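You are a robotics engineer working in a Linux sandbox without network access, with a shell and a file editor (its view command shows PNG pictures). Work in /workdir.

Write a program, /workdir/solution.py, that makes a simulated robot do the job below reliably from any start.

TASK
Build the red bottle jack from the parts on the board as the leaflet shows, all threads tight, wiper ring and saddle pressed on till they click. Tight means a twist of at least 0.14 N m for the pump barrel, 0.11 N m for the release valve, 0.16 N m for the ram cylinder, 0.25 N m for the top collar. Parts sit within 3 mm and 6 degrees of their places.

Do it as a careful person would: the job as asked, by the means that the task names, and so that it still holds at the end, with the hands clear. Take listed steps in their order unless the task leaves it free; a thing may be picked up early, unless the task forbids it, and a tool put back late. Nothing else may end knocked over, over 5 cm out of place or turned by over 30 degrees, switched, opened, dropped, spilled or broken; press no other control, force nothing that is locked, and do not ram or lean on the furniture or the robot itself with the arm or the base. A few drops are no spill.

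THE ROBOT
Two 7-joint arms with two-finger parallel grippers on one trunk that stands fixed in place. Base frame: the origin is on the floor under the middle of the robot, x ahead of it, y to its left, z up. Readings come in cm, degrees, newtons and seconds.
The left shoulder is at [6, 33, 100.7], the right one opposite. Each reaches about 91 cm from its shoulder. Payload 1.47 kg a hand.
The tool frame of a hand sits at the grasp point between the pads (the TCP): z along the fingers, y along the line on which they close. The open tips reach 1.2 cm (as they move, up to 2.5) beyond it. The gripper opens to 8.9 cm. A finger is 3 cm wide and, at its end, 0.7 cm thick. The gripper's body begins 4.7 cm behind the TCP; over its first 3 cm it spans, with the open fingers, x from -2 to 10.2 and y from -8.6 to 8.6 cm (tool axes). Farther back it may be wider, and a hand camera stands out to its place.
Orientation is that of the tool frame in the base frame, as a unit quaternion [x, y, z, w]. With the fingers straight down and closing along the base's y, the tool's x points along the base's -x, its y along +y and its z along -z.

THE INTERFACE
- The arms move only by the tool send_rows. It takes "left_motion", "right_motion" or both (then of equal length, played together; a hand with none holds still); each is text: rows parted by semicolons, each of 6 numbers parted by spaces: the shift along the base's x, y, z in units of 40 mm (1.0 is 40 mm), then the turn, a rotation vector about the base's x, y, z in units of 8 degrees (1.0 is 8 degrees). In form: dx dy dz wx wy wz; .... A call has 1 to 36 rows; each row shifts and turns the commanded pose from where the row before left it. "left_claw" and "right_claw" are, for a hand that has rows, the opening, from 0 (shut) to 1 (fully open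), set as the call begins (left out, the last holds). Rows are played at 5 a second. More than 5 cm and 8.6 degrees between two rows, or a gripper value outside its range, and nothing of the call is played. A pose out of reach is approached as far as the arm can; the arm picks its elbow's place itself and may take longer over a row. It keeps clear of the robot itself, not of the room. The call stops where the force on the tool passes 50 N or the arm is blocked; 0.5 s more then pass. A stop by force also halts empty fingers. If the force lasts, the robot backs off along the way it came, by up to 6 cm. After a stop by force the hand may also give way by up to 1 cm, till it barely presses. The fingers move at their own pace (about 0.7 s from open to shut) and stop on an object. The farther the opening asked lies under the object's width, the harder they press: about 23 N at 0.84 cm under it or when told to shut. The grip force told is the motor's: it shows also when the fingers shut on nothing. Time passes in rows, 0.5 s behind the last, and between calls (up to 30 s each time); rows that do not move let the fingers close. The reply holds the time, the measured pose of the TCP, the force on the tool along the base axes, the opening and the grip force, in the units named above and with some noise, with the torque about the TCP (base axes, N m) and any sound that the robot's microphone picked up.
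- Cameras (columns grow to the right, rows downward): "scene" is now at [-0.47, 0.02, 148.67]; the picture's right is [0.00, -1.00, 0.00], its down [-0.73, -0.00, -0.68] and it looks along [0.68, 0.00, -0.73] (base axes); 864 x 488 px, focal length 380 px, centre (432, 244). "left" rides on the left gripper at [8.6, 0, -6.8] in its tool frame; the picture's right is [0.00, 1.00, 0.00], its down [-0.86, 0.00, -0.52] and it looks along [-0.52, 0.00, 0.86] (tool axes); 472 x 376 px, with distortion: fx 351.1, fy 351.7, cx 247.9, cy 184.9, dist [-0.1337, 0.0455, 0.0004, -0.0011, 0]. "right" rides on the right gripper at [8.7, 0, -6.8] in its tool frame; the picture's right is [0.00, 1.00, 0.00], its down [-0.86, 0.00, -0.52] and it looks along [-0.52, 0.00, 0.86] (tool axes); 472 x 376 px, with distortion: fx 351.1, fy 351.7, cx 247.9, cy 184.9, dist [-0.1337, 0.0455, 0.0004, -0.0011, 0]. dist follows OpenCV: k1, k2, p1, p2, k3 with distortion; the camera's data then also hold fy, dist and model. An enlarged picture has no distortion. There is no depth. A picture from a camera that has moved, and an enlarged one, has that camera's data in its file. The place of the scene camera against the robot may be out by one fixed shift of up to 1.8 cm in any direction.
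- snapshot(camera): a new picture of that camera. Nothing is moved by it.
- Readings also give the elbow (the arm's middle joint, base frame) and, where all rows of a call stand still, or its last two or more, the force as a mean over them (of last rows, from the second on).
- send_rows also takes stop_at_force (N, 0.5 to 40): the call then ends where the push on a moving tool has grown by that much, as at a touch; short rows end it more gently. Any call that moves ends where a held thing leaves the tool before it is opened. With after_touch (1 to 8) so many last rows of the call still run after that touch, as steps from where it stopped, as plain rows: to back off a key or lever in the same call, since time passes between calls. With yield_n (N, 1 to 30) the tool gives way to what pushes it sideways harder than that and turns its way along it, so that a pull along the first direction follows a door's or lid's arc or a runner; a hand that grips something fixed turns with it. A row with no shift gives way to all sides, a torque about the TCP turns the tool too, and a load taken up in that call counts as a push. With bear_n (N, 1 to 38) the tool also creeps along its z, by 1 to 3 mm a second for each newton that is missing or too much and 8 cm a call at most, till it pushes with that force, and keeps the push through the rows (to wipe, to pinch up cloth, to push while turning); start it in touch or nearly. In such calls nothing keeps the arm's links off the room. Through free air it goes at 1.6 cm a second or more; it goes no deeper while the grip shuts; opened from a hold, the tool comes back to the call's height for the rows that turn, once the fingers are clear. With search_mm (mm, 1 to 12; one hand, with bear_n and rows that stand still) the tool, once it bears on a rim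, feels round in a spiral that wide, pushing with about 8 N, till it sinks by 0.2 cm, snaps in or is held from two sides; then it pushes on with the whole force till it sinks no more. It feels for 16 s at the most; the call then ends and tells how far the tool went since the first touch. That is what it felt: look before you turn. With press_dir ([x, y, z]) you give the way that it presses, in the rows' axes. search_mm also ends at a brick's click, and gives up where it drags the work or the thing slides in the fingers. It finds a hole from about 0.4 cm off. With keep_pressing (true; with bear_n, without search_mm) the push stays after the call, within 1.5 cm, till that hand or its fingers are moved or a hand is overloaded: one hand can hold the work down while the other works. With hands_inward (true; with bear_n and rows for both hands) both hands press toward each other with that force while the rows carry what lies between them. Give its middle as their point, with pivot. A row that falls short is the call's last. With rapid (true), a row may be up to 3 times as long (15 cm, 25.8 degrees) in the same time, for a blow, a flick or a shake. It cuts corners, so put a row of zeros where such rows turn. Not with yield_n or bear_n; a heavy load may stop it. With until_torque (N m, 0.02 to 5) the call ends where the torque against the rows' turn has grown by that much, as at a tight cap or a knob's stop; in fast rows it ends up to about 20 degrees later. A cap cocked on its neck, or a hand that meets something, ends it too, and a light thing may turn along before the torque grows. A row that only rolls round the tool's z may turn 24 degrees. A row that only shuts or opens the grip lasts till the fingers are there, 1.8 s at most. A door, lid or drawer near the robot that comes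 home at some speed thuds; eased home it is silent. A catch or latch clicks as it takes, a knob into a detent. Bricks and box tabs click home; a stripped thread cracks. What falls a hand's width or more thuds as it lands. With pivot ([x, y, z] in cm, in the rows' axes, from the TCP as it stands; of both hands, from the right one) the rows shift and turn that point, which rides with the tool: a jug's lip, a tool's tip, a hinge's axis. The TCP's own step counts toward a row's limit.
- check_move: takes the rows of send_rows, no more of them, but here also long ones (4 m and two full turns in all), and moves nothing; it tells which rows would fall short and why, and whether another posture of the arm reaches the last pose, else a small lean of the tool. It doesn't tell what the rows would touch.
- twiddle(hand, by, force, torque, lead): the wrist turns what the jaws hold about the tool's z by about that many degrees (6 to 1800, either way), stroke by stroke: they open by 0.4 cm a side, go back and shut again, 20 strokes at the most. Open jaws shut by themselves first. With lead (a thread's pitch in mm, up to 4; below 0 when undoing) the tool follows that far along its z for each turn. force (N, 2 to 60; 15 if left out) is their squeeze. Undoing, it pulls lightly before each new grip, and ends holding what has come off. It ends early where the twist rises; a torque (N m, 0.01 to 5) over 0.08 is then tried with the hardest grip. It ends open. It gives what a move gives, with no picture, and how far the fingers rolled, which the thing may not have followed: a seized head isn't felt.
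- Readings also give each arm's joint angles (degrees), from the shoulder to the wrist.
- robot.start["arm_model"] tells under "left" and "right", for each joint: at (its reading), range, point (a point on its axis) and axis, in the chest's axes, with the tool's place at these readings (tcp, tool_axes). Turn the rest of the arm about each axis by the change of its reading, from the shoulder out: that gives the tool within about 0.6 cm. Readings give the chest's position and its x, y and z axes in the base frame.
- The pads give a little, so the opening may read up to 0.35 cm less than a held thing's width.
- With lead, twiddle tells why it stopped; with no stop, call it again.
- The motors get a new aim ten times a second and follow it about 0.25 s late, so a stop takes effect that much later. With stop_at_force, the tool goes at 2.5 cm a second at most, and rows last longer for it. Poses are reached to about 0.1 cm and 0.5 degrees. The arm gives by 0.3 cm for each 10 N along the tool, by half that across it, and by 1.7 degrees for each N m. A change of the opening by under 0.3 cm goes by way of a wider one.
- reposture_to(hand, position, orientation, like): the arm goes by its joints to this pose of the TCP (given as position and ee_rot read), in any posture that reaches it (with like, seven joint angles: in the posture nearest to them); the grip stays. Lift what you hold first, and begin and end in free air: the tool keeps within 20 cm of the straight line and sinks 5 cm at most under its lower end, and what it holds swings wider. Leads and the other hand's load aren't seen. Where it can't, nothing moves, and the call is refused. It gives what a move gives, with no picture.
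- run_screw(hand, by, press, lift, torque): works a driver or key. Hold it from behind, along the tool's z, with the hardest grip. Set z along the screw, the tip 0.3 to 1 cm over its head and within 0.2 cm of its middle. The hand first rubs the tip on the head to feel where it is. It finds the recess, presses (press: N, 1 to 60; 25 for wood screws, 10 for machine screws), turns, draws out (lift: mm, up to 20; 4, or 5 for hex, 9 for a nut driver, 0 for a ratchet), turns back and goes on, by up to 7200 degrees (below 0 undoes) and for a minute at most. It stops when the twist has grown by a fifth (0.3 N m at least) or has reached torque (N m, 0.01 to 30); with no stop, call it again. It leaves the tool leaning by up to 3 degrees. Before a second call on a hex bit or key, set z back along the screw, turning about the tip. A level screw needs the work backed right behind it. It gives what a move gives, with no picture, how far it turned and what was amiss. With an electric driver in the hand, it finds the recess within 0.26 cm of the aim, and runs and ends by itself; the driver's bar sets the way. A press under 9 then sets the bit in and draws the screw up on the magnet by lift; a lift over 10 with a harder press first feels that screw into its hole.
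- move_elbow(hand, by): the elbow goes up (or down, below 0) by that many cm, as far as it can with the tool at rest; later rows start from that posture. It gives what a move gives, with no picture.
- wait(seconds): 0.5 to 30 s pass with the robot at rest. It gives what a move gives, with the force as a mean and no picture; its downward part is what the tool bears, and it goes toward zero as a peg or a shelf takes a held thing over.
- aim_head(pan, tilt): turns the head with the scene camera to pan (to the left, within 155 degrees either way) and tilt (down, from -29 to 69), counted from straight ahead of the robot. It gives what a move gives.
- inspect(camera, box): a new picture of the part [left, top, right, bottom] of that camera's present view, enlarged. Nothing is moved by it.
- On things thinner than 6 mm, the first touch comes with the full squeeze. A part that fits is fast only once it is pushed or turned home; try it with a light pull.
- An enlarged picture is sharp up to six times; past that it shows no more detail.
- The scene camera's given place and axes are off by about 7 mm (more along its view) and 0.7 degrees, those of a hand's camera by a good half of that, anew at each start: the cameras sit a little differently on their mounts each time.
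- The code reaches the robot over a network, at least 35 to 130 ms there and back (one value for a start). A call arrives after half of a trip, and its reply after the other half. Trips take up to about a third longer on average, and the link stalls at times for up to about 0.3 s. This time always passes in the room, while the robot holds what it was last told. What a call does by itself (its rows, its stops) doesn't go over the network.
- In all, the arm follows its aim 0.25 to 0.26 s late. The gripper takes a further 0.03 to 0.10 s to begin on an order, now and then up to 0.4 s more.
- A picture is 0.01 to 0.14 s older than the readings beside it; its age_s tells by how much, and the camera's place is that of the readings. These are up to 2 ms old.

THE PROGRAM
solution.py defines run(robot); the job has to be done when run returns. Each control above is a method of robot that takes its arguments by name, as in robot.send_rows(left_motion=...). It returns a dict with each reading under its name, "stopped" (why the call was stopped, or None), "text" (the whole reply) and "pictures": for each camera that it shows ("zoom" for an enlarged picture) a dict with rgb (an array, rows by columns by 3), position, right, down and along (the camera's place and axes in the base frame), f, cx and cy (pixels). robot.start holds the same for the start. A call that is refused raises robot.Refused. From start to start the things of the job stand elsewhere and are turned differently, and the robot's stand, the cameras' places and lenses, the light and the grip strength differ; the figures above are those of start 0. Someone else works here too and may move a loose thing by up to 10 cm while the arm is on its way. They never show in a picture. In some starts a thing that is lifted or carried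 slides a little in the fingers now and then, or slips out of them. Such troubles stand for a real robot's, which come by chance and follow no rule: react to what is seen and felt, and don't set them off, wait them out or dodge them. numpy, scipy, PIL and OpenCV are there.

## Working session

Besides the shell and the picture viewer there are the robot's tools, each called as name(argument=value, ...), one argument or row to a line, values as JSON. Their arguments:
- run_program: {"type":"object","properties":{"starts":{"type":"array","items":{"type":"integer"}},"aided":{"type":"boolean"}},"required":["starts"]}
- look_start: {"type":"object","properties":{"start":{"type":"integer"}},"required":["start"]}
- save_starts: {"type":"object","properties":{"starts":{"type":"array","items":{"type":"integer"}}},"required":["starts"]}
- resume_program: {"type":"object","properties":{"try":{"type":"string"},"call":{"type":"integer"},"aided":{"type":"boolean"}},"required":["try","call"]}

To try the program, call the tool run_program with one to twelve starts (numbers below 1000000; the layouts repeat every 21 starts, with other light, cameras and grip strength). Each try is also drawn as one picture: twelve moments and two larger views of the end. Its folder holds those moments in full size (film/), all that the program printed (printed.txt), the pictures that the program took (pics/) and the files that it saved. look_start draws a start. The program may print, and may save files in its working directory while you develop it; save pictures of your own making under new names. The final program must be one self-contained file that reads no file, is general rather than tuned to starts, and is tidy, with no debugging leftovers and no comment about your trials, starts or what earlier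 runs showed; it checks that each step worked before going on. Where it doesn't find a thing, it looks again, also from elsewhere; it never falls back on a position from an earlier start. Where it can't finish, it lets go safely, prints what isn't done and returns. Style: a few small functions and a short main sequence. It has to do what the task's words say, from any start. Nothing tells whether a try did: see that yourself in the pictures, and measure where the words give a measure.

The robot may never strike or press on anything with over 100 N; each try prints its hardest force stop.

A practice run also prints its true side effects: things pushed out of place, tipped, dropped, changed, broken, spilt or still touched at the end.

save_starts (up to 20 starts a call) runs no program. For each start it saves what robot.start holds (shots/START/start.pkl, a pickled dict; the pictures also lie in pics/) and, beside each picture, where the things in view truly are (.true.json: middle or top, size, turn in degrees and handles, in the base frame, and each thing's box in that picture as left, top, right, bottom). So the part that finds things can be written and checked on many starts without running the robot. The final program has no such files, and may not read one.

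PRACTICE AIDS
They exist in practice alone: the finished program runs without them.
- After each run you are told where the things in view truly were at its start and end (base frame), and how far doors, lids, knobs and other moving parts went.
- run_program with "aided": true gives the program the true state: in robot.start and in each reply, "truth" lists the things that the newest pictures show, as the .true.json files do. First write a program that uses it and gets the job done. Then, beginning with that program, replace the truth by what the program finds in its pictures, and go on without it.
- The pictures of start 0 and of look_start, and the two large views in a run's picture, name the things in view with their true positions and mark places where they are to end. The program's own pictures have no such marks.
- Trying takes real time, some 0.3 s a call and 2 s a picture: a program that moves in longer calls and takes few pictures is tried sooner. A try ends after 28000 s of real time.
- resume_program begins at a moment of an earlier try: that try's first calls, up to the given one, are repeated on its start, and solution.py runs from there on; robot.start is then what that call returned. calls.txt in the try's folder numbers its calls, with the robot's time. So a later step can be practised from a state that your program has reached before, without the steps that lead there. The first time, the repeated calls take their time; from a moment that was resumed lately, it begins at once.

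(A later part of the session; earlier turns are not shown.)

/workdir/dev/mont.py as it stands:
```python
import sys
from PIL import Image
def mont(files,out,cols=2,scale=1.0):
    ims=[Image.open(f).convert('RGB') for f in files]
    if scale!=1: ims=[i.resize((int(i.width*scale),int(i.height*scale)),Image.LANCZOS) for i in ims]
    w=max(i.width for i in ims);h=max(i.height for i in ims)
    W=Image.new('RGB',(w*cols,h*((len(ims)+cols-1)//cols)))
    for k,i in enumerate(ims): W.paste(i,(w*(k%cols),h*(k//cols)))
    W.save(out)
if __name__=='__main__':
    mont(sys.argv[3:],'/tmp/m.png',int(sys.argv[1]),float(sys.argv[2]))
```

run_program(
  starts=[23,24,34,37,39,26],
  aided=true,
)

```text
start 23: the program ran to its end; ended at 2498 s after 1785 calls; force stops 0; side effects: none; picture: runs/019_start23/film.png
truly, at the start (base frame, cm): check valve middle [71.2, -5.7, 86.7], turned 92.0 degrees; pump plunger middle [47.7, -2.1, 88.7], turned -2.0 degrees; tank seal middle [54.0, 29.5, 88.9], turned -90.0 degrees; oil tank middle [66.5, 31.4, 92.2], turned 29.0 degrees; ram middle [63.0, -3.8, 94.5], turned -90.0 degrees; pump barrel middle [50.1, -14.9, 89.7], turned 33.0 degrees; release valve middle [53.5, 21.2, 89.4], turned -90.0 degrees; ram cylinder middle [48.9, 3.8, 93.0], turned -79.0 degrees; top collar middle [55.6, -22.7, 88.0], turned -90.0 degrees; wiper ring middle [52.7, 13.5, 89.0], turned -90.0 degrees; saddle middle [72.8, 7.0, 87.1], turned 167.0 degrees; vice jaw middle [45.8, -33.5, 93.0], slid to 0.0 (shut 0.0, open 8.0); vice screw bar middle [38.3, -33.5, 90.6], turned to 0.0 degrees (shut 0.0, open 200.0); jack board middle [58.5, 9.0, 87.7], turned -90.0 degrees; jack base middle [62.0, 9.0, 89.1], turned -90.0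 degrees
truly, at the end (base frame, cm): pump plunger middle [62.0, 3.7, 93.9], turned -149.0 degrees; tank seal middle [62.0, 8.9, 89.7], turned 70.0 degrees; oil tank middle [62.1, 8.9, 94.8], turned -44.0 degrees; ram middle [62.1, 8.9, 96.5], turned -76.0 degrees; pump barrel middle [62.0, 3.7, 92.5], turned 150.0 degrees; release valve middle [62.1, 14.1, 90.3], turned -92.0 degrees; top collar middle [62.1, 8.9, 100.8], turned 56.0 degrees; wiper ring middle [62.1, 8.9, 102.5], turned -40.0 degrees; saddle middle [62.1, 8.9, 103.6], turned 165.0 degrees; vice jaw middle [45.8, -33.5, 93.0], slid to 0.0 (shut 0.0, open 8.0); vice screw bar middle [38.3, -33.5, 90.6], turned to 0.0 degrees (shut 0.0, open 200.0); jack leaflet middle [59.3, 61.9, 99.3], turned -91.0 degrees
truly, parts that move: vice jaw slides from 0 (shut) to 80 (open) mm: 0 at the start, 0 to 0 on the way, 0 at the end; vice screw bar turns from 0 (shut) to 200 (open) degrees: 0 at the start, 0 to 0 on the way, 0 at the end; rag drawer slides from 0 (shut) to 320 (open) mm: 0 at the start, 0 to 0 on the way, 0 at the end; tool drawer slides from 0 (shut) to 320 (open) mm: 0 at the start, 0 to 0 on the way, 0 at the end
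The check valve is fitted.
The pump barrel is fitted.
The pump plunger is fitted.
The release valve is fitted.
The ram cylinder is fitted.
The tank seal is fitted.
The oil tank is fitted.
The ram is fitted.
The top collar is fitted.
The wiper ring is fitted.
Trying again, as the left arm did not get there (stopped in row 1 (left hand): the held thing left the tool; the commanded pose is now the measured one).
The saddle slipped out of the fingers.
Looking for the saddle.
Looking for the saddle.
Looking for the saddle.
Looking for the saddle.
Stopped, as the saddle is nowhere to be seen. Not fitted: saddle

start 24: the program ran to its end; ended at 2716 s after 1799 calls; force stops 1, the hardest at 72 N; side effects: angle iron was pushed out of place; rusty bolt was pushed out of place; picture: runs/019_start24/film.png
truly, at the start (base frame, cm): check valve middle [63.3, 3.0, 88.3], turned -142.0 degrees; pump plunger middle [55.1, -42.4, 88.7], turned 134.0 degrees; tank seal middle [59.0, 9.5, 88.9], turned -90.0 degrees; oil tank middle [68.0, 10.5, 92.2], turned -90.0 degrees; ram middle [68.0, -23.8, 94.5], turned -90.0 degrees; pump barrel middle [60.2, -18.7, 89.7], turned 122.0 degrees; release valve middle [58.5, 1.2, 89.4], turned -90.0 degrees; ram cylinder middle [75.0, 23.2, 87.4], turned -20.0 degrees; top collar middle [76.6, -22.6, 87.2], turned -68.0 degrees; wiper ring middle [57.7, -6.5, 89.0], turned -90.0 degrees; saddle middle [62.9, 16.9, 88.5], turned -26.0 degrees; jack board middle [63.5, -11.0, 87.7], turned -90.0 degrees; jack base middle [67.0, -11.0, 89.1], turned -90.0 degrees
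truly, at the end (base frame, cm): pump plunger middle [67.0, -16.2, 93.9], turned 134.0 degrees; tank seal middle [59.1, 9.5, 88.9], turned -90.0 degrees; oil tank middle [68.1, 10.5, 92.2], turned -90.0 degrees; ram middle [68.0, -23.8, 94.5], turned -90.0 degrees; pump barrel middle [67.0, -16.2, 92.5], turned -150.0 degrees; release valve middle [67.1, -5.8, 90.3], turned -92.0 degrees; ram cylinder middle [67.0, -11.0, 95.0], turned 86.0 degrees; top collar middle [76.6, -22.6, 87.2], turned -68.0 degrees; wiper ring middle [57.8, -6.5, 89.0], turned -90.0 degrees; saddle middle [63.0, 16.9, 88.5], turned -26.0 degrees; vice screw bar middle [43.3, -53.5, 90.6], turned to 0.0 degrees (shut 0.0, open 200.0); vice jaw middle [50.7, -53.5, 93.0], slid to 0.0 (shut 0.0, open 8.0); jack leaflet middle [70.1, 45.4, 99.3], turned -64.0 degrees
truly, parts that move: vice screw bar turns from 0 (shut) to 200 (open) degrees: 0 at the start, 0 to 0 on the way, 0 at the end; vice jaw slides from 0 (shut) to 80 (open) mm: 0 at the start, 0 to 0 on the way, 0 at the end; rag drawer slides from 0 (shut) to 320 (open) mm: 0 at the start, 0 to 0 on the way, 0 at the end; tool drawer slides from 0 (shut) to 320 (open) mm: 0 at the start, 0 to 0 on the way, 0 at the end
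The check valve is fitted.
The pump barrel is fitted.
The pump plunger is fitted.
The release valve is fitted.
Trying again, as the left arm did not get there (stopped in row 7 (left hand): the force on the tool passed its limit at 72 N (the readings are from after the stop); the commanded pose is now the measured one).
Trying again, as the ram cylinder is no longer where it was.
Looking for the ram cylinder.
Trying again, as the ram cylinder does not get tight.
Trying again, as the ram cylinder does not get tight.
Trying again, as the ram cylinder does not get tight.
Trying again, as the ram cylinder does not get tight.
Trying again, as the ram cylinder does not get tight.
Trying again, as the fingers met something beside the ram cylinder.
Trying again, as the ram cylinder does not get tight.
Stopped, as the ram cylinder could not be fitted. Not fitted: ram cylinder, tank seal, oil tank, ram, top collar, wiper ring, saddle

start 34: the program ran to its end; ended at 1004 s after 605 calls; force stops 0; side effects: none; picture: runs/019_start34/film.png
truly, at the start (base frame, cm): check valve middle [70.3, -0.1, 86.8], turned -90.0 degrees; pump plunger middle [49.9, -25.6, 88.7], turned 141.0 degrees; tank seal middle [54.0, 24.5, 88.9], turned -90.0 degrees; oil tank middle [77.4, 22.9, 88.7], turned 85.0 degrees; ram middle [63.0, -8.8, 94.5], turned -90.0 degrees; pump barrel middle [59.9, 14.0, 89.7], turned 12.0 degrees; release valve middle [53.5, 16.2, 89.4], turned -90.0 degrees; ram cylinder middle [46.6, 16.7, 91.6], turned 130.0 degrees; top collar middle [67.2, -22.6, 88.6], turned -47.0 degrees; wiper ring middle [52.7, 8.5, 89.0], turned -90.0 degrees; saddle middle [47.0, 0.2, 87.1], turned 78.0 degrees; vice jaw middle [45.8, -38.5, 93.0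], slid to 0.0 (shut 0.0, open 8.0); vice screw bar middle [38.3, -38.5, 90.6], turned to 0.0 degrees (shut 0.0, open 200.0); jack board middle [58.5, 4.0, 87.7], turned -90.0 degrees; jack base middle [62.0, 4.0, 89.1], turned -90.0 degrees
truly, at the end (base frame, cm): check valve middle [52.9, -6.9, 88.1], turned 135.0 degrees; pump plunger middle [49.9, -25.6, 88.7], turned 141.0 degrees; tank seal middle [54.0, 24.5, 88.9], turned -90.0 degrees; oil tank middle [77.4, 22.9, 88.7], turned 85.0 degrees; ram middle [63.0, -8.8, 94.5], turned -90.0 degrees; pump barrel middle [59.9, 14.0, 89.7], turned 12.0 degrees; release valve middle [53.5, 16.2, 89.4], turned -90.0 degrees; ram cylinder middle [46.6, 16.7, 91.6], turned 130.0 degrees; top collar middle [67.2, -22.6, 88.6], turned -47.0 degrees; wiper ring middle [52.7, 8.5, 89.0], turned -90.0 degrees; saddle middle [47.0, 0.2, 87.1], turned 78.0 degrees; vice jaw middle [45.8, -38.5, 93.0], slid to 0.0 (shut 0.0, open 8.0); vice screw bar middle [38.3, -38.5, 90.6], turned to 0.0 degrees (shut 0.0, open 200.0); jack leaflet middle [57.2, 60.8, 99.3], turned -91.0 degrees
truly, parts that move: vice jaw slides from 0 (shut) to 80 (open) mm: 0 at the start, 0 to 0 on the way, 0 at the end; vice screw bar turns from 0 (shut) to 200 (open) degrees: 0 at the start, 0 to 0 on the way, 0 at the end; rag drawer slides from 0 (shut) to 320 (open) mm: 0 at the start, 0 to 0 on the way, 0 at the end; tool drawer slides from 0 (shut) to 320 (open) mm: 0 at the start, 0 to 0 on the way, 0 at the end
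Trying again, as the left arm did not get there (stopped in row 10 (left hand): the held thing left the tool; the commanded pose is now the measured one).
The check valve slipped out of the fingers.
Looking for the check valve.
Trying again, as the fingers met something beside the check valve.
Trying again, as the fingers met something beside the check valve.
Trying again, as the fingers met something beside the check valve.
Trying again, as the fingers met something beside the check valve.
Trying again, as the fingers met something beside the check valve.
Trying again, as the fingers met something beside the check valve.
Trying again, as the fingers met something beside the check valve.
Trying again, as the fingers met something beside the check valve.
Stopped, as the check valve could not be fitted. Not fitted: check valve, pump barrel, pump plunger, release valve, ram cylinder, tank seal, oil tank, ram, top collar, wiper ring, saddle

start 37: the program ran to its end; ended at 771 s after 411 calls; force stops 0; side effects: none; picture: runs/019_start37/film.png
truly, at the start (base frame, cm): check valve middle [50.8, 1.0, 86.7], turned -90.0 degrees; pump plunger middle [60.4, -16.3, 90.1], turned -8.0 degrees; tank seal middle [59.0, 9.5, 88.9], turned -90.0 degrees; oil tank middle [72.9, 13.7, 92.2], turned -156.0 degrees; ram middle [68.0, -23.8, 94.5], turned -90.0 degrees; pump barrel middle [76.1, -36.2, 87.1], turned 90.0 degrees; release valve middle [58.5, 1.2, 89.4], turned -90.0 degrees; ram cylinder middle [72.2, 5.8, 93.0], turned -126.0 degrees; top collar middle [69.3, -29.7, 88.6], turned 87.0 degrees; wiper ring middle [57.7, -6.5, 89.0], turned -90.0 degrees; saddle middle [61.1, 21.7, 87.1], turned -119.0 degrees; jack board middle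 [63.5, -11.0, 87.7], turned -90.0 degrees; jack base middle [67.0, -11.0, 89.1], turned -90.0 degrees
truly, at the end (base frame, cm): check valve middle [67.1, -16.3, 89.1], turned 146.0 degrees; pump plunger middle [60.4, -16.3, 90.1], turned -8.0 degrees; tank seal middle [59.0, 9.5, 88.9], turned -90.0 degrees; oil tank middle [72.9, 13.7, 92.2], turned -156.0 degrees; ram middle [68.0, -23.8, 94.5], turned -90.0 degrees; pump barrel middle [76.1, -36.2, 87.1], turned 90.0 degrees; release valve middle [58.5, 1.2, 89.4], turned -90.0 degrees; ram cylinder middle [72.2, 5.8, 93.0], turned -126.0 degrees; top collar middle [69.3, -29.7, 88.6], turned 87.0 degrees; wiper ring middle [57.7, -6.5, 89.0], turned -90.0 degrees; saddle middle [61.1, 21.7, 87.1], turned -119.0 degrees; vice screw bar middle [43.3, -53.5, 90.6], turned to 0.0 degrees (shut 0.0, open 200.0); vice jaw middle [50.7, -53.5, 93.0], slid to 0.0 (shut 0.0, open 8.0); jack leaflet middle [63.7, 46.2, 99.3], turned -88.0 degrees
truly, parts that move: vice screw bar turns from 0 (shut) to 200 (open) degrees: 0 at the start, 0 to 0 on the way, 0 at the end; vice jaw slides from 0 (shut) to 80 (open) mm: 0 at the start, 0 to 0 on the way, 0 at the end; rag drawer slides from 0 (shut) to 320 (open) mm: 0 at the start, 0 to 0 on the way, 0 at the end; tool drawer slides from 0 (shut) to 320 (open) mm: 0 at the start, 0 to 0 on the way, 0 at the end
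The check valve is fitted.
Trying again, as the fingers met something beside the pump barrel.
Trying again, as the fingers met something beside the pump barrel.
Trying again, as the fingers met something beside the pump barrel.
Trying again, as the fingers met something beside the pump barrel.
Trying again, as the fingers met something beside the pump barrel.
Trying again, as the fingers met something beside the pump barrel.
Trying again, as the fingers met something beside the pump barrel.
Trying again, as the fingers met something beside the pump barrel.
Trying again, as the fingers met something beside the pump barrel.
Trying again, as the fingers met something beside the pump barrel.
Stopped, as the pump barrel could not be fitted. Not fitted: pump barrel, pump plunger, release valve, ram cylinder, tank seal, oil tank, ram, top collar, wiper ring, saddle

start 39: the program ran to its end; ended at 221 s after 151 calls; force stops 0; side effects: none; picture: runs/019_start39/film.png
truly, at the start (base frame, cm): check valve middle [38.8, 58.5, 88.3], turned -31.0 degrees; pump plunger middle [47.1, 34.4, 88.7], turned -109.0 degrees; tank seal middle [27.9, 62.6, 88.9], turned -45.0 degrees; oil tank middle [43.8, 79.4, 88.7], turned -41.0 degrees; ram middle [57.8, 45.4, 94.5], turned -45.0 degrees; pump barrel middle [46.4, 40.9, 89.7], turned 89.0 degrees; release valve middle [33.4, 56.4, 89.4], turned -45.0 degrees; ram cylinder middle [37.0, 43.3, 91.6], turned 168.0 degrees; top collar middle [63.1, 22.5, 88.2], turned 112.0 degrees; wiper ring middle [38.3, 50.3, 89.0], turned -45.0 degrees; saddle middle [70.0, 28.2, 87.1], turned 153.0 degrees; jack base middle [48.1, 53.7, 89.1], turned -45.0 degrees; jack board middle [45.6, 51.3, 87.7],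 turned -45.0 degrees; vice screw bar middle [61.4, 6.9, 90.6], turned to 0.0 degrees (shut 0.0, open 200.0); vice jaw middle [66.6, 12.2, 93.0], slid to 0.0 (shut 0.0, open 8.0)
truly, at the end (base frame, cm): check valve middle [38.8, 58.5, 88.3], turned -31.0 degrees; pump plunger middle [47.1, 34.4, 88.7], turned -109.0 degrees; tank seal middle [27.9, 62.6, 88.9], turned -45.0 degrees; oil tank middle [43.8, 79.4, 88.7], turned -41.0 degrees; ram middle [57.8, 45.4, 94.5], turned -45.0 degrees; pump barrel middle [46.4, 40.9, 89.7], turned 89.0 degrees; release valve middle [33.4, 56.4, 89.4], turned -45.0 degrees; ram cylinder middle [37.0, 43.3, 91.6], turned 168.0 degrees; top collar middle [63.1, 22.5, 88.2], turned 112.0 degrees; wiper ring middle [38.3, 50.3, 89.0], turned -45.0 degrees; saddle middle [70.0, 28.2, 87.1], turned 153.0 degrees; vice screw bar middle [61.4, 6.9, 90.6], turned to 0.0 degrees (shut 0.0, open 200.0); vice jaw middle [66.6, 12.2, 93.0], slid to 0.0 (shut 0.0, open 8.0); jack leaflet middle [9.4, 88.2, 99.3], turned -50.0 degrees
truly, parts that move: vice screw bar turns from 0 (shut) to 200 (open) degrees: 0 at the start, 0 to 0 on the way, 0 at the end; vice jaw slides from 0 (shut) to 80 (open) mm: 0 at the start, 0 to 0 on the way, 0 at the end; rag drawer slides from 0 (shut) to 320 (open) mm: 0 at the start, 0 to 0 on the way, 0 at the end
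Stopped, as the left arm would have to stretch too far. Not fitted: check valve, pump barrel, pump plunger, release valve, ram cylinder, tank seal, oil tank, ram, top collar, wiper ring, saddle

start 26: the program ran to its end; ended at 1557 s after 1079 calls; force stops 0; side effects: none; picture: runs/019_start26/film.png
truly, at the start (base frame, cm): check valve middle [41.8, 15.8, 86.7], turned -90.0 degrees; pump plunger middle [66.2, -8.4, 88.7], turned -174.0 degrees; tank seal middle [49.0, 24.5, 88.9], turned -90.0 degrees; oil tank middle [60.5, 27.3, 92.2], turned 27.0 degrees; ram middle [58.0, -8.8, 94.5], turned -90.0 degrees; pump barrel middle [62.1, -10.4, 89.7], turned -27.0 degrees; release valve middle [48.5, 16.2, 89.4], turned -90.0 degrees; ram cylinder middle [54.2, 15.0, 93.0], turned -108.0 degrees; top collar middle [58.3, -26.9, 87.2], turned 162.0 degrees; wiper ring middle [47.7, 8.5, 89.0], turned -90.0 degrees; saddle middle [67.5, 1.3, 87.1], turned -40.0 degrees; vice jaw middle [40.7, -38.5, 93.0], slid to 0.0 (shut 0.0, open 8.0); jack board middle [53.5, 4.0, 87.7], turned -90.0 degrees; jack base middle [57.0, 4.0, 89.1], turned -90.0 degrees; vice screw bar middle [33.3, -38.5, 90.6], turned to 0.0 degrees (shut 0.0, open 200.0)
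truly, at the end (base frame, cm): pump plunger middle [57.0, -1.2, 93.9], turned 29.0 degrees; tank seal middle [57.0, 4.0, 89.7], turned 69.0 degrees; oil tank middle [57.1, 4.0, 94.8], turned -154.0 degrees; ram middle [57.0, 4.0, 96.5], turned -86.0 degrees; pump barrel middle [57.0, -1.2, 92.5], turned -136.0 degrees; release valve middle [57.1, 9.2, 90.3], turned 86.0 degrees; ram cylinder middle [57.0, 4.0, 95.0], turned 78.0 degrees; top collar middle [57.0, 4.0, 100.8], turned 32.0 degrees; wiper ring middle [57.0, 4.0, 102.6], turned 138.0 degrees; saddle middle [57.0, 4.0, 103.6], turned 5.0 degrees; vice jaw middle [40.7, -38.5, 93.0], slid to 0.0 (shut 0.0, open 8.0); vice screw bar middle [33.3, -38.5, 90.6], turned to 0.0 degrees (shut 0.0, open 200.0); jack leaflet middle [55.7, 59.5, 99.3], turned -90.0 degrees
truly, parts that move: vice jaw slides from 0 (shut) to 80 (open) mm: 0 at the start, 0 to 0 on the way, 0 at the end; vice screw bar turns from 0 (shut) to 200 (open) degrees: 0 at the start, 0 to 0 on the way, 0 at the end; tool drawer slides from 0 (shut) to 320 (open) mm: 0 at the start, 0 to 0 on the way, 0 at the end; rag drawer slides from 0 (shut) to 320 (open) mm: 0 at the start, 0 to 0 on the way, 0 at the end
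The check valve is fitted.
The pump barrel is fitted.
Trying again, as the right arm did not get there (stopped in row 1 (right hand): the held thing left the tool; the commanded pose is now the measured one).
The pump plunger slipped out of the fingers.
Looking for the pump plunger.
The pump plunger is fitted.
The release valve is fitted.
The ram cylinder is fitted.
The tank seal is fitted.
The oil tank is fitted.
The ram is fitted.
The top collar is fitted.
The wiper ring is fitted.
The saddle is fitted.
```

```bash
cd /workdir/runs; for s in 23 26 34; do echo == $s; grep -n -B9 -A4 "left the tool" 019_start$s/trace.txt | cut -c1-220; done
```

```text
== 23
152- lowered [ 0.04 -0.03 14.86] [-0. 1.9 2.7] TRUE [ 0. -0.13 14.79] 0 -40.0
153- SOUND 1018 ['heard: snap']
154- press 8 [ 0.02 0.06 14.78] [-0.1 4.2 8.4] ['heard: snap']
155- #58 seated slr 1.18 [ 0.03 -0.1 0.05] tilt 0.0 ERR [ 0.03 -0.08 -0.06] 0
156-STATE 10 call 1028 t 1494.7 cpu 150s rss 867MB
157- #59 still slr 0.95 tilt 0.0 ERR [ 0.03 -0.13 0.09] 0
158-saddle left pitch -10.0 2.77 True t 1494.7 call 1031
159- #60 take slr 0.74 [-0.03 0.04 0. ] tilt 0.0 ERR [-0.02 -0.05 0.12] 0
160- shut 2.99 [0.1 0.6 4.2] 27.8
161:TROUBLE the left arm did not get there (stopped in row 1 (left hand): the held thing left the tool; the commanded pose is now the measured one) call 1055
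162- #61 examine slr 0.89 tilt 0.0 ERR [-0.02 -0.1 0.03] 0
163- #62 still slr 0.9 tilt 0.0 ERR [-0.03 -0.1 0.03] 0
164-saddle left pitch -10.0 2.82 True t 1653.2 call 1159
165- #63 take slr 0.8 [-0.02 0.01 0. ] tilt 0.0 ERR [-0.04 -0.09 0.03] 0
== 26
41- stroke 165 989.77 False [-0.06 -5.24 2.64] 2.01 [-1.1 -1.1 5.3] TRUE [-0.01 -5.15 2.99] 0 -27.0
42- stroke 165 1110.66 True [ 0.08 -5.12 2.47] 2.01 [-0.9 -0.7 0.7] TRUE [-0.01 -5.15 2.89] 0 -126.0
43- tighten [0.17 0.17 0.18 0.13 0.28] [1. 2.7 1. ]
44- #20 seated slr 1.17 [-0.06 -0.07 0.02] tilt 0.0 ERR [ 0.05 -0.02 -0.09] 0
45-STATE 2 call 321 t 449.2 cpu 92s rss 910MB
46- #21 still slr 1.09 tilt 0.0 ERR [ 0.02 -0.07 -0.02] 0
47-pump plunger right pitch -0.0 2.23 True t 449.2 call 324
48- #22 take slr 1.0 [ 0. -0. 0.] tilt 0.0 ERR [ 0.04 -0.09 -0.05] 0
49- shut 1.69 [ 0.1 -0. 1. ] 28.4
50:TROUBLE the right arm did not get there (stopped in row 1 (right hand): the held thing left the tool; the commanded pose is now the measured one) call 339
51- #23 examine slr 1.33 tilt 180.0 ERR [ 0.04 -0.02 -0.04] 0
52- #24 examine slr 1.22 tilt 0.0 ERR [ 0.01 -0.08 -0.04] 0
53- #25 examine slr 0.91 tilt 0.0 ERR [ 0.03 -0.06 -0.12] 0
54- #26 examine slr 1.21 tilt 0.0 ERR [ 0.03 -0.06 -0.02] 0
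== 34
17- #13 examine slr 1.19 tilt 0.0 ERR [-0.03 0.04 0.04] 0
18- #14 examine slr 1.19 tilt 0.0 ERR [ 0.03 0.02 -0.01] 0
19-STATE 0 call 198 t 262.1 cpu 81s rss 443MB
20- #15 still slr 1.23 tilt 90.0 ERR [-0.06 0. -0.05] 90
21-check valve left pitch 50.0 8.3 True t 262.1 call 201
22- ROUTE 106.08
23- #16 take slr 1.16 [0.03 0. 0. ] tilt 90.0 ERR [-0. 0. -0.06] 90
24- shut 1.5 [ 0.3 -0.6 -0.5] 27.5
25- ROUTE 71.63
26: SOUND 218 ['heard: thud', 'stopped in row 10 (left hand): the held thing left the tool; the commanded pose is now the measured one']
27:TROUBLE the left arm did not get there (stopped in row 10 (left hand): the held thing left the tool; the commanded pose is now the measured one) call 218
28- #17 examine slr 1.29 tilt 90.0 ERR [0.04 0.06 0.01] 90
29- #18 around slrlll 1.37 tilt 90.0
30- #19 examine slr 1.24 tilt 0.0 ERR [-0.01 0. -0.02] 0
31- #20 examine slr 0.9 tilt 0.0 ERR [-0.01 0.01 -0.03] 0
```

```bash
cd /workdir/runs; for s in 23 26 34; do echo == $s; grep -B7 -A3 "left the tool" 019_start$s/log.txt | cut -c1-330; done
```

```text
== 23
1048 t1520.1 send_rows {'left_motion': '1r', 'stop_at_force': 6} [[72.01, 8.09, 89.45], [-0.9, -0.3, 3.5], [0.06, -0.03, 0.01], 3.88, [9.1, 47.1, 16.5, 64.0, -6.9, 62.0, -33.4]] []
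1049 t1521.0 send_rows {'left_motion': '1r', 'stop_at_force': 6} [[72.01, 8.09, 89.45], [-2.2, -0.7, 3.5], [0.02, -0.04, 0.02], 3.88, [9.1, 47.1, 16.5, 64.0, -6.9, 62.0, -33.4]] []
1050 t1521.8 send_rows {'left_motion': '1r', 'stop_at_force': 6} [[71.96, 8.1, 89.44], [-0.3, -0.3, 3.4], [0.05, -0.1, -0.02], 3.88, [8.9, 46.7, 16.7, 65.0, -7.0, 61.2, -33.9]] []
1051 t1522.6 send_rows {'left_motion': '1r', 'stop_at_force': 6} [[72.05, 8.11, 89.43], [-0.6, 0.1, 3.9], [0.07, -0.06, 0.05], 3.88, [9.1, 47.4, 16.6, 63.5, -6.8, 62.4, -33.6]] []
1052 t1523.7 send_rows {'left_motion': '1r', 'left_claw': 0.0} [[72.09, 8.19, 89.46], [0.1, 0.6, 4.2], [-0.05, -0.07, 0.05], 2.99, [8.9, 47.0, 16.6, 64.4, -6.7, 61.5, -33.5]] []
1053 t1525.5 send_rows {'left_motion': '6r', 'stop_at_force': 10} [[72.05, 8.23, 91.63], [-0.5, 0.9, 0.3], [-0.03, 0.01, -0.05], 0.0, [9.2, 46.6, 16.7, 61.3, -6.5, 65.4, -33.6]] []
1054 t1525.5 check_move {'left_motion': '12r'}  ['every row is in reach']
1055 t1526.9 send_rows {'left_motion': '12r'} [[72.07, 8.22, 91.68], [0.2, -0.6, 1.2], [0.01, -0.01, -0.01], 0.0, [9.2, 46.5, 16.6, 61.3, -6.5, 65.4, -33.6]] ['stopped in row 1 (left hand): the held thing left the tool; the commanded pose is now the measured one']
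1056 t1528.0 send_rows {'left_motion': '2r'} [[72.06, 8.23, 91.62], [-0.8, 0.1, -0.1], [0.02, -0.04, -0.01], 0.0, [9.2, 46.6, 16.7, 61.3, -6.5, 65.4, -33.6]] []
1057 t1530.4 send_rows {'left_motion': '9r', 'stop_at_force': 10} [[71.98, 8.22, 95.61], [-0.4, 0.3, 0.3], [-0.02, 0.04, -0.01], 0.0, [9.9, 46.1, 16.7, 55.5, -6.3, 71.6, -33.5]] []
1058 t1530.4 check_move {'left_motion': '31r'}  ['every row is in reach']
== 26
332 t461.8 inspect {'camera': 'right', 'box': [185, 118, 312, 296]}  
333 t463.0 send_rows {'right_motion': '1r', 'stop_at_force': 6} [[66.23, -8.47, 95.11], [0.4, 0.0, -0.6], [0.01, -0.02, 0.01], 2.56, [19.0, 38.9, 5.3, 64.6, -3.6, 76.9, 34.6]] []
334 t466.0 send_rows {'right_motion': '12r', 'stop_at_force': 5} [[66.31, -8.46, 91.81], [-0.5, -0.6, 0.1], [-0.01, 0.01, -0.03], 2.56, [18.6, 39.5, 5.4, 69.1, -3.4, 71.8, 34.0]] []
335 t466.8 send_rows {'right_motion': '1r', 'stop_at_force': 6} [[66.2, -8.45, 91.8], [0.1, 0.8, -1.1], [0.01, 0.0, 0.0], 2.56, [18.7, 38.7, 5.3, 70.4, -3.4, 70.7, 34.6]] []
336 t467.8 send_rows {'right_motion': '1r', 'right_claw': 0.0} [[66.22, -8.46, 91.81], [0.1, 0.0, 1.0], [-0.02, -0.03, 0.02], 1.69, [18.7, 38.7, 5.3, 70.4, -3.4, 70.7, 34.6]] []
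337 t469.6 send_rows {'right_motion': '6r', 'stop_at_force': 10} [[66.28, -8.46, 94.43], [-0.4, 0.2, -0.4], [-0.04, 0.01, 0.01], 0.02, [18.8, 38.3, 5.3, 66.9, -3.3, 74.7, 34.5]] []
338 t469.6 check_move {'right_motion': '17r'}  ['every row is in reach']
339 t470.8 send_rows {'right_motion': '9r'} [[66.25, -8.5, 94.37], [0.0, 0.5, 0.0], [0.03, 0.0, 0.04], 0.02, [18.8, 38.3, 5.3, 66.9, -3.3, 74.7, 34.5]] ['stopped in row 1 (right hand): the held thing left the tool; the commanded pose is now the measured one']
340 t471.8 send_rows {'right_motion': '2r'} [[66.27, -8.48, 94.42], [0.3, 0.2, 0.3], [0.01, 0.03, 0.01], 0.02, [18.8, 38.3, 5.3, 66.8, -3.3, 74.7, 34.4]] []
341 t474.2 send_rows {'right_motion': '9r', 'stop_at_force': 10} [[66.24, -8.46, 98.4], [0.6, -0.3, 0.2], [0.02, 0.02, -0.01], 0.02, [19.1, 38.4, 5.3, 60.1, -3.2, 81.2, 34.3]] []
342 t474.2 check_move {'right_motion': '18r'}  ['every row is in reach']
== 34
211 t294.0 send_rows {'left_motion': '1r', 'stop_at_force': 6} [[69.44, -0.31, 91.63], [0.3, -0.3, 1.3], [-0.01, -0.04, 0.0], 2.34, [21.3, 33.7, 12.0, 91.4, -57.0, 32.2, 70.9]] []
212 t294.8 send_rows {'left_motion': '1r', 'stop_at_force': 6} [[69.43, -0.34, 91.49], [-0.3, 0.3, 1.3], [0.02, 0.04, 0.03], 2.34, [21.4, 33.8, 11.9, 91.4, -57.2, 32.1, 71.1]] []
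213 t297.1 send_rows {'left_motion': '8r', 'stop_at_force': 5} [[69.4, -0.32, 89.17], [-0.7, -0.8, -0.3], [-0.02, 0.03, 0.02], 2.34, [22.2, 35.7, 10.4, 91.9, -59.5, 29.8, 73.6]] []
214 t297.9 send_rows {'left_motion': '1r', 'stop_at_force': 6} [[69.45, -0.2, 89.23], [0.1, 0.3, 0.1], [0.04, -0.03, -0.04], 2.34, [22.2, 35.7, 10.4, 91.8, -59.4, 30.1, 73.9]] []
215 t298.9 send_rows {'left_motion': '1r', 'left_claw': 0.0} [[69.45, -0.21, 89.25], [0.3, -0.6, -0.5], [0.02, 0.0, -0.01], 1.5, [22.2, 35.6, 10.4, 91.8, -59.4, 30.1, 73.8]] []
216 t300.8 send_rows {'left_motion': '6r', 'stop_at_force': 10} [[69.57, -0.16, 91.93], [0.0, 0.1, 0.1], [0.02, 0.0, 0.0], 1.5, [21.3, 33.5, 11.9, 91.2, -56.3, 32.2, 70.1]] []
217 t300.8 check_move {'left_motion': '31r'}  ['every row is in reach']
218 t304.3 send_rows {'left_motion': '11r'} [[68.19, -0.47, 104.82], [-0.3, -0.6, -0.3], [0.01, 0.02, 0.01], 0.0, [19.9, 25.2, 18.5, 84.7, -48.0, 47.8, 38.2]] ['heard: thud', 'stopped in row 10 (left hand): the held thing left the tool; the commanded pose is now the measured one']
219 t305.3 send_rows {'left_motion': '2r'} [[68.16, -0.52, 104.88], [-0.1, 0.6, -0.8], [-0.01, 0.01, 0.01], 0.0, [20.0, 25.1, 18.5, 84.7, -48.0, 47.8, 38.2]] []
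220 t307.8 send_rows {'left_motion': '9r', 'stop_at_force': 10} [[68.11, -0.51, 108.82], [-0.4, 1.2, -0.1], [0.01, 0.02, -0.03], 0.0, [20.1, 24.2, 19.4, 80.2, -45.2, 52.1, 34.1]] []
221 t307.8 check_move {'left_motion': '24r'}  ['every row is in reach']
```

```bash
cd /workdir/runs; sed -n 164,200p 019_start23/trace.txt | cut -c1-200; echo; sed -n 28,100p 019_start34/trace.txt | cut -c1-200
```

```text
saddle left pitch -10.0 2.82 True t 1653.2 call 1159
 #63 take slr 0.8 [-0.02 0.01 0. ] tilt 0.0 ERR [-0.04 -0.09 0.03] 0
 shut 2.98 [ 1.1 -0.1 0. ] 27.9
 #64 held slr 0.5 0.54 [-0.05 -0. 0.08] -9.9 tilt 0.21 ERR [-0.01 0.07 -0.02] 0
 entered False [ 0.07 0.04 15.83] [-0.2 -0.3 -0.1]
 SOUND 1186 ['heard: snap', "stopped in row 4 (left hand): the force on the tool changed by as much as was asked; the commanded pose now lies on the row's line, as far along as the tool got"]
 SOUND 1187 ['the left tool went since the first touch: [0.04, 0.08, -0.01]', 'heard: pop']
 pushed [ 0.09 0.01 15.3 ] [-1.3 -0. 9. ] ['the left tool went since the first touch: [0.04, 0.08, -0.01]', 'heard: pop']
 lowered [ 0.09 0.01 15.3 ] [-1.3 -0. 9. ] TRUE [ 0.1 0.07 15.09] 0 165.0
 press 8 [ 0.12 0. 15.3 ] [-1.9 -1.6 7.7] []
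 press 12 [ 0.14 -0.03 15.3 ] [-2.5 -0.5 12.6] []
 press 16 [ 0.17 -0.05 15.29] [-3.2 0.3 14. ] []
 press 20 [ 0.18 -0.06 15.26] [-6.1 1. 19.4] []
saddle left pitch -0.0 2.71 True t 1738.1 call 1199
 shut 2.97 [1.2 0.2 0.4] 27.7
 press 8 [ 0.21 -0.21 15.23] [-1. -0.1 8.7] []
 press 12 [ 0.19 -0.23 15.24] [-0.2 0.6 11.7] []
 press 16 [ 0.27 -0.22 15.21] [-3.6 1.9 17.6] []
 press 20 [ 0.29 -0.24 15.08] [-1.9 1.2 19.8] []
 #65 still slr 0.46 tilt 0.0 ERR [-0.01 -0.01 -0.11] 0
 #66 examine slr 0.45 tilt 0.0 ERR [-0.01 -0.01 -0.1 ] 0
 #67 around slrlll 0.68 tilt 0.0
 #68 examine slr 0.17 tilt 180.0 ERR [ 13.25 28.39 -16.82] 0
 #69 around slrlll 0.32 tilt 180.0 ERR [ 12.83 28.41 -16.47] 0
 #70 examine sl 0.08 tilt 111.38 ERR [ -3.94 -36.81 -15.84] 0
 #71 around slrrr 0.09 tilt 90.0
 #72 examine sl 0.25 tilt 0.0 ERR [-18.73 -38.92 -17.13] 0
 #73 around slrrr 0.41 tilt 0.0
 #74 still sl 0.38 tilt 0.0 ERR [-18.64 -38.21 -17.35] 0
 #75 examine sl 0.36 tilt 0.0 ERR [-18.62 -38.36 -17.37] 0
 #76 around slrrr 0.4 tilt 0.0
 #77 examine sl 0.35 tilt 0.0 ERR [-18.68 -38.78 -17.23] 0
 #78 around slrrr 0.4 tilt 0.0
 #79 examine slr -0.31 tilt 90.0 ERR [ 12.63 29.01 -16.85] 0
 #80 around slrlll 0.2 tilt 81.52 ERR [ 12.84 28.23 -16.5 ] 0
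 #81 examine slr -0.0 tilt 15.5 ERR [ 16.54 2.73 -17.07] 0
 #82 around slrlll 0.08 tilt 0.0

 #17 examine slr 1.29 tilt 90.0 ERR [0.04 0.06 0.01] 90
 #18 around slrlll 1.37 tilt 90.0
 #19 examine slr 1.24 tilt 0.0 ERR [-0.01 0. -0.02] 0
 #20 examine slr 0.9 tilt 0.0 ERR [-0.01 0.01 -0.03] 0
 #21 examine slr 1.2 tilt 180.0 ERR [0.01 0.02 0.06] 0
 #22 examine slr 1.2 tilt 0.0 ERR [0.03 0.04 0.05] 0
 #23 examine slr 1.2 tilt 180.0 ERR [0.02 0.03 0.03] 0
 #24 examine slr 1.25 tilt 0.0 ERR [ 0.01 0.02 -0. ] 0
 #25 examine slr 1.24 tilt 90.0 ERR [-0.05 0.06 0.01] 90
 #26 around slrlll 1.3 tilt 90.0
 #27 examine slr 0.98 tilt 53.1 ERR [-0.03 0. 0.03] 53
 #28 around slrlll 1.02 tilt 53.05 ERR [-0.02 0.01 0.03] 53
 #29 examine slr 1.18 tilt 0.0 ERR [-0.05 0.04 0.05] 0
 #30 examine slr 1.19 tilt 0.0 ERR [0.03 0.01 0.01] 0
 #31 still slr 1.25 tilt 90.0 ERR [-0.06 0.04 0.04] 90
check valve right pitch 50.0 9.09 True t 553.2 call 413
 #32 take slr 1.22 [-0.05 -0.02 0. ] tilt 90.0 ERR [-0. -0.02 0.01] 90
 touched [ 0.19 -0.02 0.96] [ 0.1 -0.6 0.7]
TROUBLE the fingers met something beside the check valve call 422
 #33 still slr 1.25 tilt 90.0 ERR [-0.05 0.04 0.03] 90
check valve right pitch 50.0 12.09 True t 593.1 call 431
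 #34 take slr 1.21 [-0.06 -0.03 0. ] tilt 90.0 ERR [-0.01 -0.02 0.01] 90
 touched [ 0.04 -0.17 0.97] [-0.7 0.3 1.1]
TROUBLE the fingers met something beside the check valve call 441
 #35 still slr 1.25 tilt 90.0 ERR [-0.06 0.03 0.03] 90
check valve left pitch 85.0 4.45 False t 628.7 call 450
 #36 take slr 1.23 [ 0. -0.01 0. ] tilt 90.0 ERR [ 0.04 -0.01 0.01] 90
 touched [-0.08 0.01 1.41] [-0.4 0.4 0.5]
TROUBLE the fingers met something beside the check valve call 461
 #37 still slr 1.26 tilt 90.0 ERR [-0.05 0.03 0.04] 90
check valve right pitch 50.0 15.09 True t 667.1 call 470
 #38 take slr 1.21 [-0.05 -0.02 0. ] tilt 90.0 ERR [-0. -0.01 0.01] 90
 touched [-0.14 0.03 0.93] [0.3 0.1 1.1]
TROUBLE the fingers met something beside the check valve call 481
 #39 still slr 1.24 tilt 90.0 ERR [-0.07 0.04 0.06] 90
check valve left pitch 85.0 7.45 False t 707.9 call 490
 #40 take slr 1.23 [ 0. -0.01 0. ] tilt 90.0 ERR [ 0.05 -0. 0.01] 90
 touched [-0.09 -0.13 1.38] [-0.7 0.2 1.1]
TROUBLE the fingers met something beside the check valve call 500
 #41 still slr 1.23 tilt 90.0 ERR [-0.04 0.07 0.01] 90
check valve right pitch 50.0 18.09 True t 761.7 call 509
 #42 take slr 1.2 [-0.06 0.01 0. ] tilt 90.0 ERR [-0.01 0.03 0.01] 90
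 touched [-0.03 -0.02 0.95] [ 0.6 -0.8 1.4]
TROUBLE the fingers met something beside the check valve call 520
 #43 still slr 1.24 tilt 90.0 ERR [-0.04 0.06 0.01] 90
check valve left pitch 85.0 10.45 False t 818.2 call 530
 #44 take slr 1.23 [0.02 0. 0. ] tilt 90.0 ERR [0.06 0. 0.01] 90
 touched [-0.08 -0.18 1.38] [-0.7 -0.4 0.3]
TROUBLE the fingers met something beside the check valve call 539
 #45 still slr 1.24 tilt 90.0 ERR [-0.05 0.05 0.02] 90
check valve right pitch 50.0 21.09 True t 872.4 call 548
 #46 take slr 1.2 [-0.04 -0.02 0. ] tilt 90.0 ERR [ 0.01 -0. 0.01] 90
 touched [0.05 0.04 0.94] [0.5 0.5 0.9]
TROUBLE the fingers met something beside the check valve call 558
 #47 still slr 1.25 tilt 90.0 ERR [-0.03 0.04 0.02] 90
check valve left pitch 85.0 13.45 False t 925.3 call 567
 #48 take slr 1.21 [-0. -0.01 0. ] tilt 90.0 ERR [0.04 0. 0.01] 90
 shut 1.49 [ 0.7 -0.1 -0.3] 28.2
 #49 held slr 0.59 0.58 [-0.09 0. 0.05] 1.79 tilt 90.53 ERR [-0.02 0.08 0.07] 91
 put [-0.13 0.05 0.11] [-0.1 0.5 0.5] TRUE [ -9.08 -10.93 -0.08] 90 137.0
END 1004.1 0 cpu 684s rss 880MB
```

```bash
cd /workdir/runs; grep -n "ram cylinder" 019_start24/trace.txt | head -3; awk '/STATE 4/{f=1} f' 019_start24/trace.txt | grep -v examine | head -75 | cut -c1-170
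```

```text
75:ram cylinder left pitch 60.0 4.31 False t 754.0 call 594
79:ram cylinder left pitch 75.0 6.47 False t 774.8 call 607
82:TROUBLE the ram cylinder is no longer where it was call 615
STATE 4 call 591 t 754.0 cpu 94s rss 835MB
 #30 still slr 0.94 tilt 90.0 ERR [-0.03 -0.08 0.05] 90
ram cylinder left pitch 60.0 4.31 False t 754.0 call 594
 ROUTE 208.86
TROUBLE the left arm did not get there (stopped in row 7 (left hand): the force on the tool passed its limit at 72 N (the readings are from after the stop); the commanded
 #31 still slr 0.96 tilt 90.0 ERR [-0.02 -0.08 0.04] 90
ram cylinder left pitch 75.0 6.47 False t 774.8 call 607
 ROUTE 305.82
 #32 take slr 0.2 [ 0.01 -0.43 0. ] tilt 90.0 ERR [-6.65 0.48 0.05] 90
TROUBLE the ram cylinder is no longer where it was call 615
 ROUTE 307.15
 #33 still slr 0.22 tilt 87.8 ERR [-6.29 1.21 0.24] 90
 #35 around slrlll 0.21 tilt 90.0 ERR [-6.38 0.85 0.06] 90
 #39 around slrrrr 0.98 tilt 0.0
 #43 around slrlll 0.82 tilt 90.0 ERR [ 0.06 -0.03 0.02] 90
 #45 around slrlll 0.34 tilt 0.0 ERR [-18.54 -5.38 5.47] 90
 #47 around slrlll 0.32 tilt 25.41 ERR [-17.25 -6.85 5.6 ] 90
 #49 still slr 0.93 tilt 90.0 ERR [ 0.19 0.02 -0.03] 90
ram cylinder left pitch 50.0 9.13 False t 1067.6 call 848
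 #50 take slr 0.79 [-0.03 -0.03 0. ] tilt 90.0 ERR [ 0.03 -0.06 0.02] 90
 shut 3.0 [0.1 0.9 0.5] 28.0
 ROUTE 26.48
 #51 held slr 0.69 0.69 [-0. -0. 0.07] -0.16 tilt 0.42 ERR [ 0.02 -0.02 -0.04] 180
 put [-0.02 -0.01 0.1 ] [ 0. 0.1 -2.6] TRUE [ -7.01 -11.06 0.04] 180 90.0
 #52 still slr 1.24 tilt 0.0 ERR [-0.04 -0. -0.01] 180
ram cylinder right pitch -0.0 2.44 True t 1129.1 call 884
 #53 take slr 1.19 [-0.01 -0.03 0. ] tilt 0.14 ERR [0. 0.01 0.05] 180
 shut 2.89 [-1.1 0.2 0.1] 28.3
 #54 held slr 0.72 0.72 [-0.05 -0. 0.05] -0.06 tilt 0.11 ERR [ 0.04 -0.09 0.03] 180
 entered False [-0.04 -0.04 2.86] [ 0.5 0.4 -3.3]
 lowered [0.01 0.07 2.47] [-0.3 -1.7 -3.6] TRUE [-0.01 0.04 2.44] 180 -94.0
 stroke 210 210.16 False [ 0.03 -0.07 1.99] 2.89 [0.1 1.5 1.8] TRUE [-0.01 -0.06 2.04] 179 56.0
 stroke 210 420.25 False [-0.03 0.04 1.51] 2.88 [-0.5 0.5 5.8] TRUE [-0.01 0.04 2.04] 180 -154.0
 stroke 210 630.43 False [0.05 0.07 1.18] 2.89 [-0.2 0.3 5.7] TRUE [-0.01 0.04 2.04] 180 -4.0
 stroke 210 840.59 False [-0.03 0.02 1.19] 2.9 [-0.1 0.2 6.9] TRUE [-0.01 0.04 2.04] 180 146.0
 stroke 210 1050.68 False [0.05 0.02 1.17] 2.97 [-0.2 3.3 4.9] TRUE [-0.01 -0.06 2.04] 180 -57.0
 stroke 210 1261.25 False [ 0.01 -0.06 1.16] 3.01 [-1. -0.6 7. ] TRUE [-0.01 0.04 2.04] 180 96.0
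 stroke 210 1471.41 False [-0.01 0.05 1.18] 3.02 [0.3 0.1 4.6] TRUE [-0.01 0.04 2.04] 180 -111.0
 stroke 210 1681.66 False [-0.03 0.02 1.18] 3.0 [-0.4 0. 5.9] TRUE [-0.01 0.04 2.04] 180 39.0
 stroke 210 1891.75 False [-0.02 0.05 1.19] 3.0 [-1.2 -2.2 6. ] TRUE [-0.01 0.04 2.04] 180 -170.0
 stroke 210 2101.83 False [0.05 0.02 1.18] 2.92 [0.7 0.1 5.8] TRUE [-0.01 -0.06 2.04] 180 -8.0
TROUBLE the ram cylinder does not get tight call 988
ram cylinder right pitch -0.0 3.24 True t 1369.8 call 996
 shut 2.95 [ 0.7 -0.5 -0.1] 27.8
 stroke 180 2282.15 False [0.03 0.09 1.17] 2.95 [-0.3 0.8 6.1] TRUE [-0.01 0.04 2.04] 180 -179.0
 stroke 180 2462.31 False [ 0.03 -0.01 1.17] 2.97 [0.3 0.4 5.6] TRUE [-0.01 0.04 2.04] 180 32.0
 stroke 180 2642.8 False [0.02 0.06 1.17] 3.01 [-1.3 1.8 4.9] TRUE [0.09 0.04 2.04] 180 -137.0
 stroke 180 2822.95 False [0.01 0.08 1.18] 2.99 [-0.4 -0.7 6.4] TRUE [-0.01 0.04 2.04] 180 43.0
 stroke 180 3003.28 False [0.02 0.06 1.18] 2.92 [ 2.6 -0.2 7.5] TRUE [-0.01 0.04 2.04] 180 -128.0
 stroke 180 3183.27 False [0.04 0.02 1.18] 2.89 [-2.2 -0.8 6.6] TRUE [0.09 0.04 2.04] 180 86.0
 stroke 180 3363.44 False [0.05 0.06 1.18] 2.87 [-0.5 1.4 7.6] TRUE [-0.01 0.04 2.04] 180 -93.0
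 stroke 180 3543.69 False [0.01 0.03 1.18] 3.0 [1.5 1.8 5.7] TRUE [0.09 0.04 2.04] 180 96.0
 stroke 180 3723.78 False [-0.03 -0.04 1.17] 2.93 [1.6 0.3 3.9] TRUE [-0.01 -0.06 2.04] 180 -73.0
 stroke 180 3903.63 False [-0.04 -0.1 1.16] 2.87 [1.7 0.4 6.7] TRUE [-0.01 -0.06 2.04] 180 116.0
 stroke 180 4083.95 False [-0.03 0.08 1.19] 3.0 [-0.5 -0.7 6.7] TRUE [-0.01 0.04 2.04] 180 -48.0
 stroke 180 4264.04 False [-0. -0.01 1.17] 2.87 [ 1.3 -0.4 4.8] TRUE [-0.01 -0.06 2.04] 180 146.0
TROUBLE the ram cylinder does not get tight call 1110
ram cylinder right pitch -0.0 4.12 True t 1622.8 call 1118
 shut 2.95 [-1.1 -0.3 1. ] 27.8
 stroke 150 4414.11 False [-0.04 0.04 1.17] 2.95 [-1.6 -2.3 7.6] TRUE [-0.01 0.04 2.04] 180 2.0
 stroke 150 4563.86 False [-0.03 0.02 1.17] 2.99 [-0.6 -0.8 6.8] TRUE [-0.01 0.04 2.04] 180 -125.0
 stroke 150 4713.94 False [-0.05 -0.06 1.18] 2.96 [ 2.3 -1.1 5.7] TRUE [-0.01 0.04 2.04] 180 93.0
 stroke 150 4863.69 False [-0.03 -0.01 1.18] 2.91 [0. 0.2 6.3] TRUE [-0.01 0.04 2.04] 180 -49.0
 stroke 150 5013.77 False [0.05 0.08 1.19] 3.0 [1.6 0.9 5.7] TRUE [-0.01 -0.06 2.04] 179 171.0
 stroke 150 5163.63 False [0.01 0.02 1.17] 2.97 [0.3 0.6 4.5] TRUE [-0.01 0.04 2.04] 180 32.0
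 stroke 150 5313.74 False [ 0. -0. 1.18] 2.88 [2.9 0.8 4.6] TRUE [-0.01 -0.06 2.04] 179 -110.0
 stroke 150 5463.7 False [0.01 0.04 1.17] 2.96 [-2.7 -0.7 6.7] TRUE [-0.01 0.04 2.04] 180 109.0
 stroke 150 5613.82 False [-0.02 0.08 1.17] 2.98 [ 1.6 -1.9 5.5] TRUE [-0.01 0.04 2.04] 180 -41.0
 stroke 150 5763.68 False [0.05 0.05 1.18] 3.0 [-0.7 1. 6.8] TRUE [0.09 0.04 2.04] 179 173.0
 stroke 150 5913.86 False [0.02 0.04 1.2 ] 2.95 [ 0.9 -0.3 5.8] TRUE [-0.01 0.04 2.04] 180 31.0
 stroke 150 6063.67 False [0.02 0.04 1.17] 2.88 [-2.5 0.2 7.1] TRUE [0.09 0.04 2.04] 180 -109.0
 stroke 150 6213.68 False [0.05 0.08 1.18] 2.88 [2.1 0.9 7.4] TRUE [-0.01 -0.06 2.04] 180 101.0
 stroke 150 6363.55 False [-0.06 -0.04 1.17] 2.85 [ 1.3 -0. 5.4] TRUE [-0.01 0.04 2.04] 180 -19.0
TROUBLE the ram cylinder does not get tight call 1244
ram cylinder right pitch -30.0 4.15 True t 1876.3 call 1251
```

```bash
cd /workdir/runs; awk '/STATE 1/{f=1} f' 019_start37/trace.txt | head -22 | cut -c1-170; cat 019_start39/trace.txt | cut -c1-170 | tail -12; tail -5 019_start39/log.txt | cut -c1-300; python ../dev/mont.py 1 1 019_start34/ov/032_take.jpg 019_start34/ov/036_take.jpg $(ls 019_start37/ov/*take.jpg | sed -n 2,3p)
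```

```text
STATE 1 call 215 t 283.2 cpu 85s rss 857MB
 #18 still slr 1.03 tilt 93.14 ERR [ 0.05 -0.05 0.02] 93
pump barrel right pitch -105.0 2.81 False t 283.2 call 218
 #19 take slr 0.92 [-0. -0. -0.] tilt 93.3 ERR [ 0.02 -0.06 0.02] 93
 touched [0. 0.08 1.43] [-0.9 -0.8 0.5]
TROUBLE the fingers met something beside the pump barrel call 229
 #20 still slr 1.03 tilt 93.24 ERR [ 0.05 -0.05 0.02] 93
pump barrel right pitch -105.0 5.81 False t 316.3 call 238
 #21 take slr 0.94 [ 0. 0. -0.] tilt 93.3 ERR [ 0.03 -0.05 0.02] 93
 touched [-0.02 -0.03 1.39] [ 0.2 0.3 -0.2]
TROUBLE the fingers met something beside the pump barrel call 248
 #22 still slr 1.04 tilt 93.15 ERR [ 0.05 -0.06 0.04] 93
pump barrel right pitch -105.0 8.81 False t 348.7 call 257
 #23 take slr 0.93 [0.02 0.01 0. ] tilt 93.3 ERR [ 0.04 -0.06 0.02] 93
 touched [0.04 0.11 1.39] [-1.1 -0.4 0.6]
TROUBLE the fingers met something beside the pump barrel call 266
 #24 still slr 1.02 tilt 93.22 ERR [ 0.06 -0.06 0.04] 93
pump barrel right pitch -105.0 11.81 False t 400.0 call 275
 #25 take slr 0.93 [-0.01 0.01 0. ] tilt 93.3 ERR [ 0.01 -0.05 0.02] 93
 touched [0.03 0.08 1.43] [-0.5 0.2 1.1]
TROUBLE the fingers met something beside the pump barrel call 286
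 #26 still slr 1.03 tilt 93.19 ERR [ 0.05 -0.06 0.03] 93
board score 0.49
calibration 3387 7698 0.29 [-0.28 0.2 -0.67 -0.1 0.13 0.41 -0.19 0.13 0.67 -0.22 -0.15 0.27 0.63 0.64 1.05 0.4 -0.19 0.24]
board 0.66 [ 2.1 -0.55 -1.8 ] ERR [ 0.04 -0.03 0.07] 21
leaflet 0.6 [-2.9 51.79]
 #1 examine slr 1.27 tilt 90.0 ERR [ 0.02 0.11 -0.06] 90
 #2 around slrlll 1.36 tilt 90.0
 #3 examine slr 1.17 tilt 24.35 ERR [ 0.05 -0.03 -0.1 ] 23
 ROUTE 54.58
 ROUTE 439.32
 ROUTE 55.17
END 221.3 0 cpu 65s rss 294MB
147 t218.2 send_rows {'left_motion': '14r'} [[6.24, 52.75, 118.51], [-0.6, 0.3, -0.2], [-0.05, -0.01, -0.04], 8.88, [-77.2, -50.2, -22.5, 121.4, 13.7, 106.6, 92.9]] []
148 t219.0 send_rows {'left_motion': '1r', 'left_claw': 1.0} [[6.25, 52.72, 118.51], [0.5, 0.4, 0.0], [-0.02, -0.01, -0.02], 8.88, [-77.1, -50.3, -22.5, 121.4, 13.7, 106.6, 92.9]] []
149 t219.0 check_move {'right_motion': '3r'}  ['every row is in reach']
150 t220.5 send_rows {'right_motion': '3r'} [[47.48, 12.2, 118.86], [-0.2, 0.1, -0.5], [0.0, 0.0, 0.03], 8.88, [33.2, 13.5, 7.7, 73.1, 21.1, 74.0, 129.0]] []
151 t221.3 send_rows {'right_motion': '1r', 'right_claw': 1.0} [[47.45, 12.2, 118.89], [-0.3, 0.2, 0.2], [0.0, 0.02, -0.03], 8.88, [33.2, 13.4, 7.7, 73.2, 21.1, 73.9, 128.9]] []
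```

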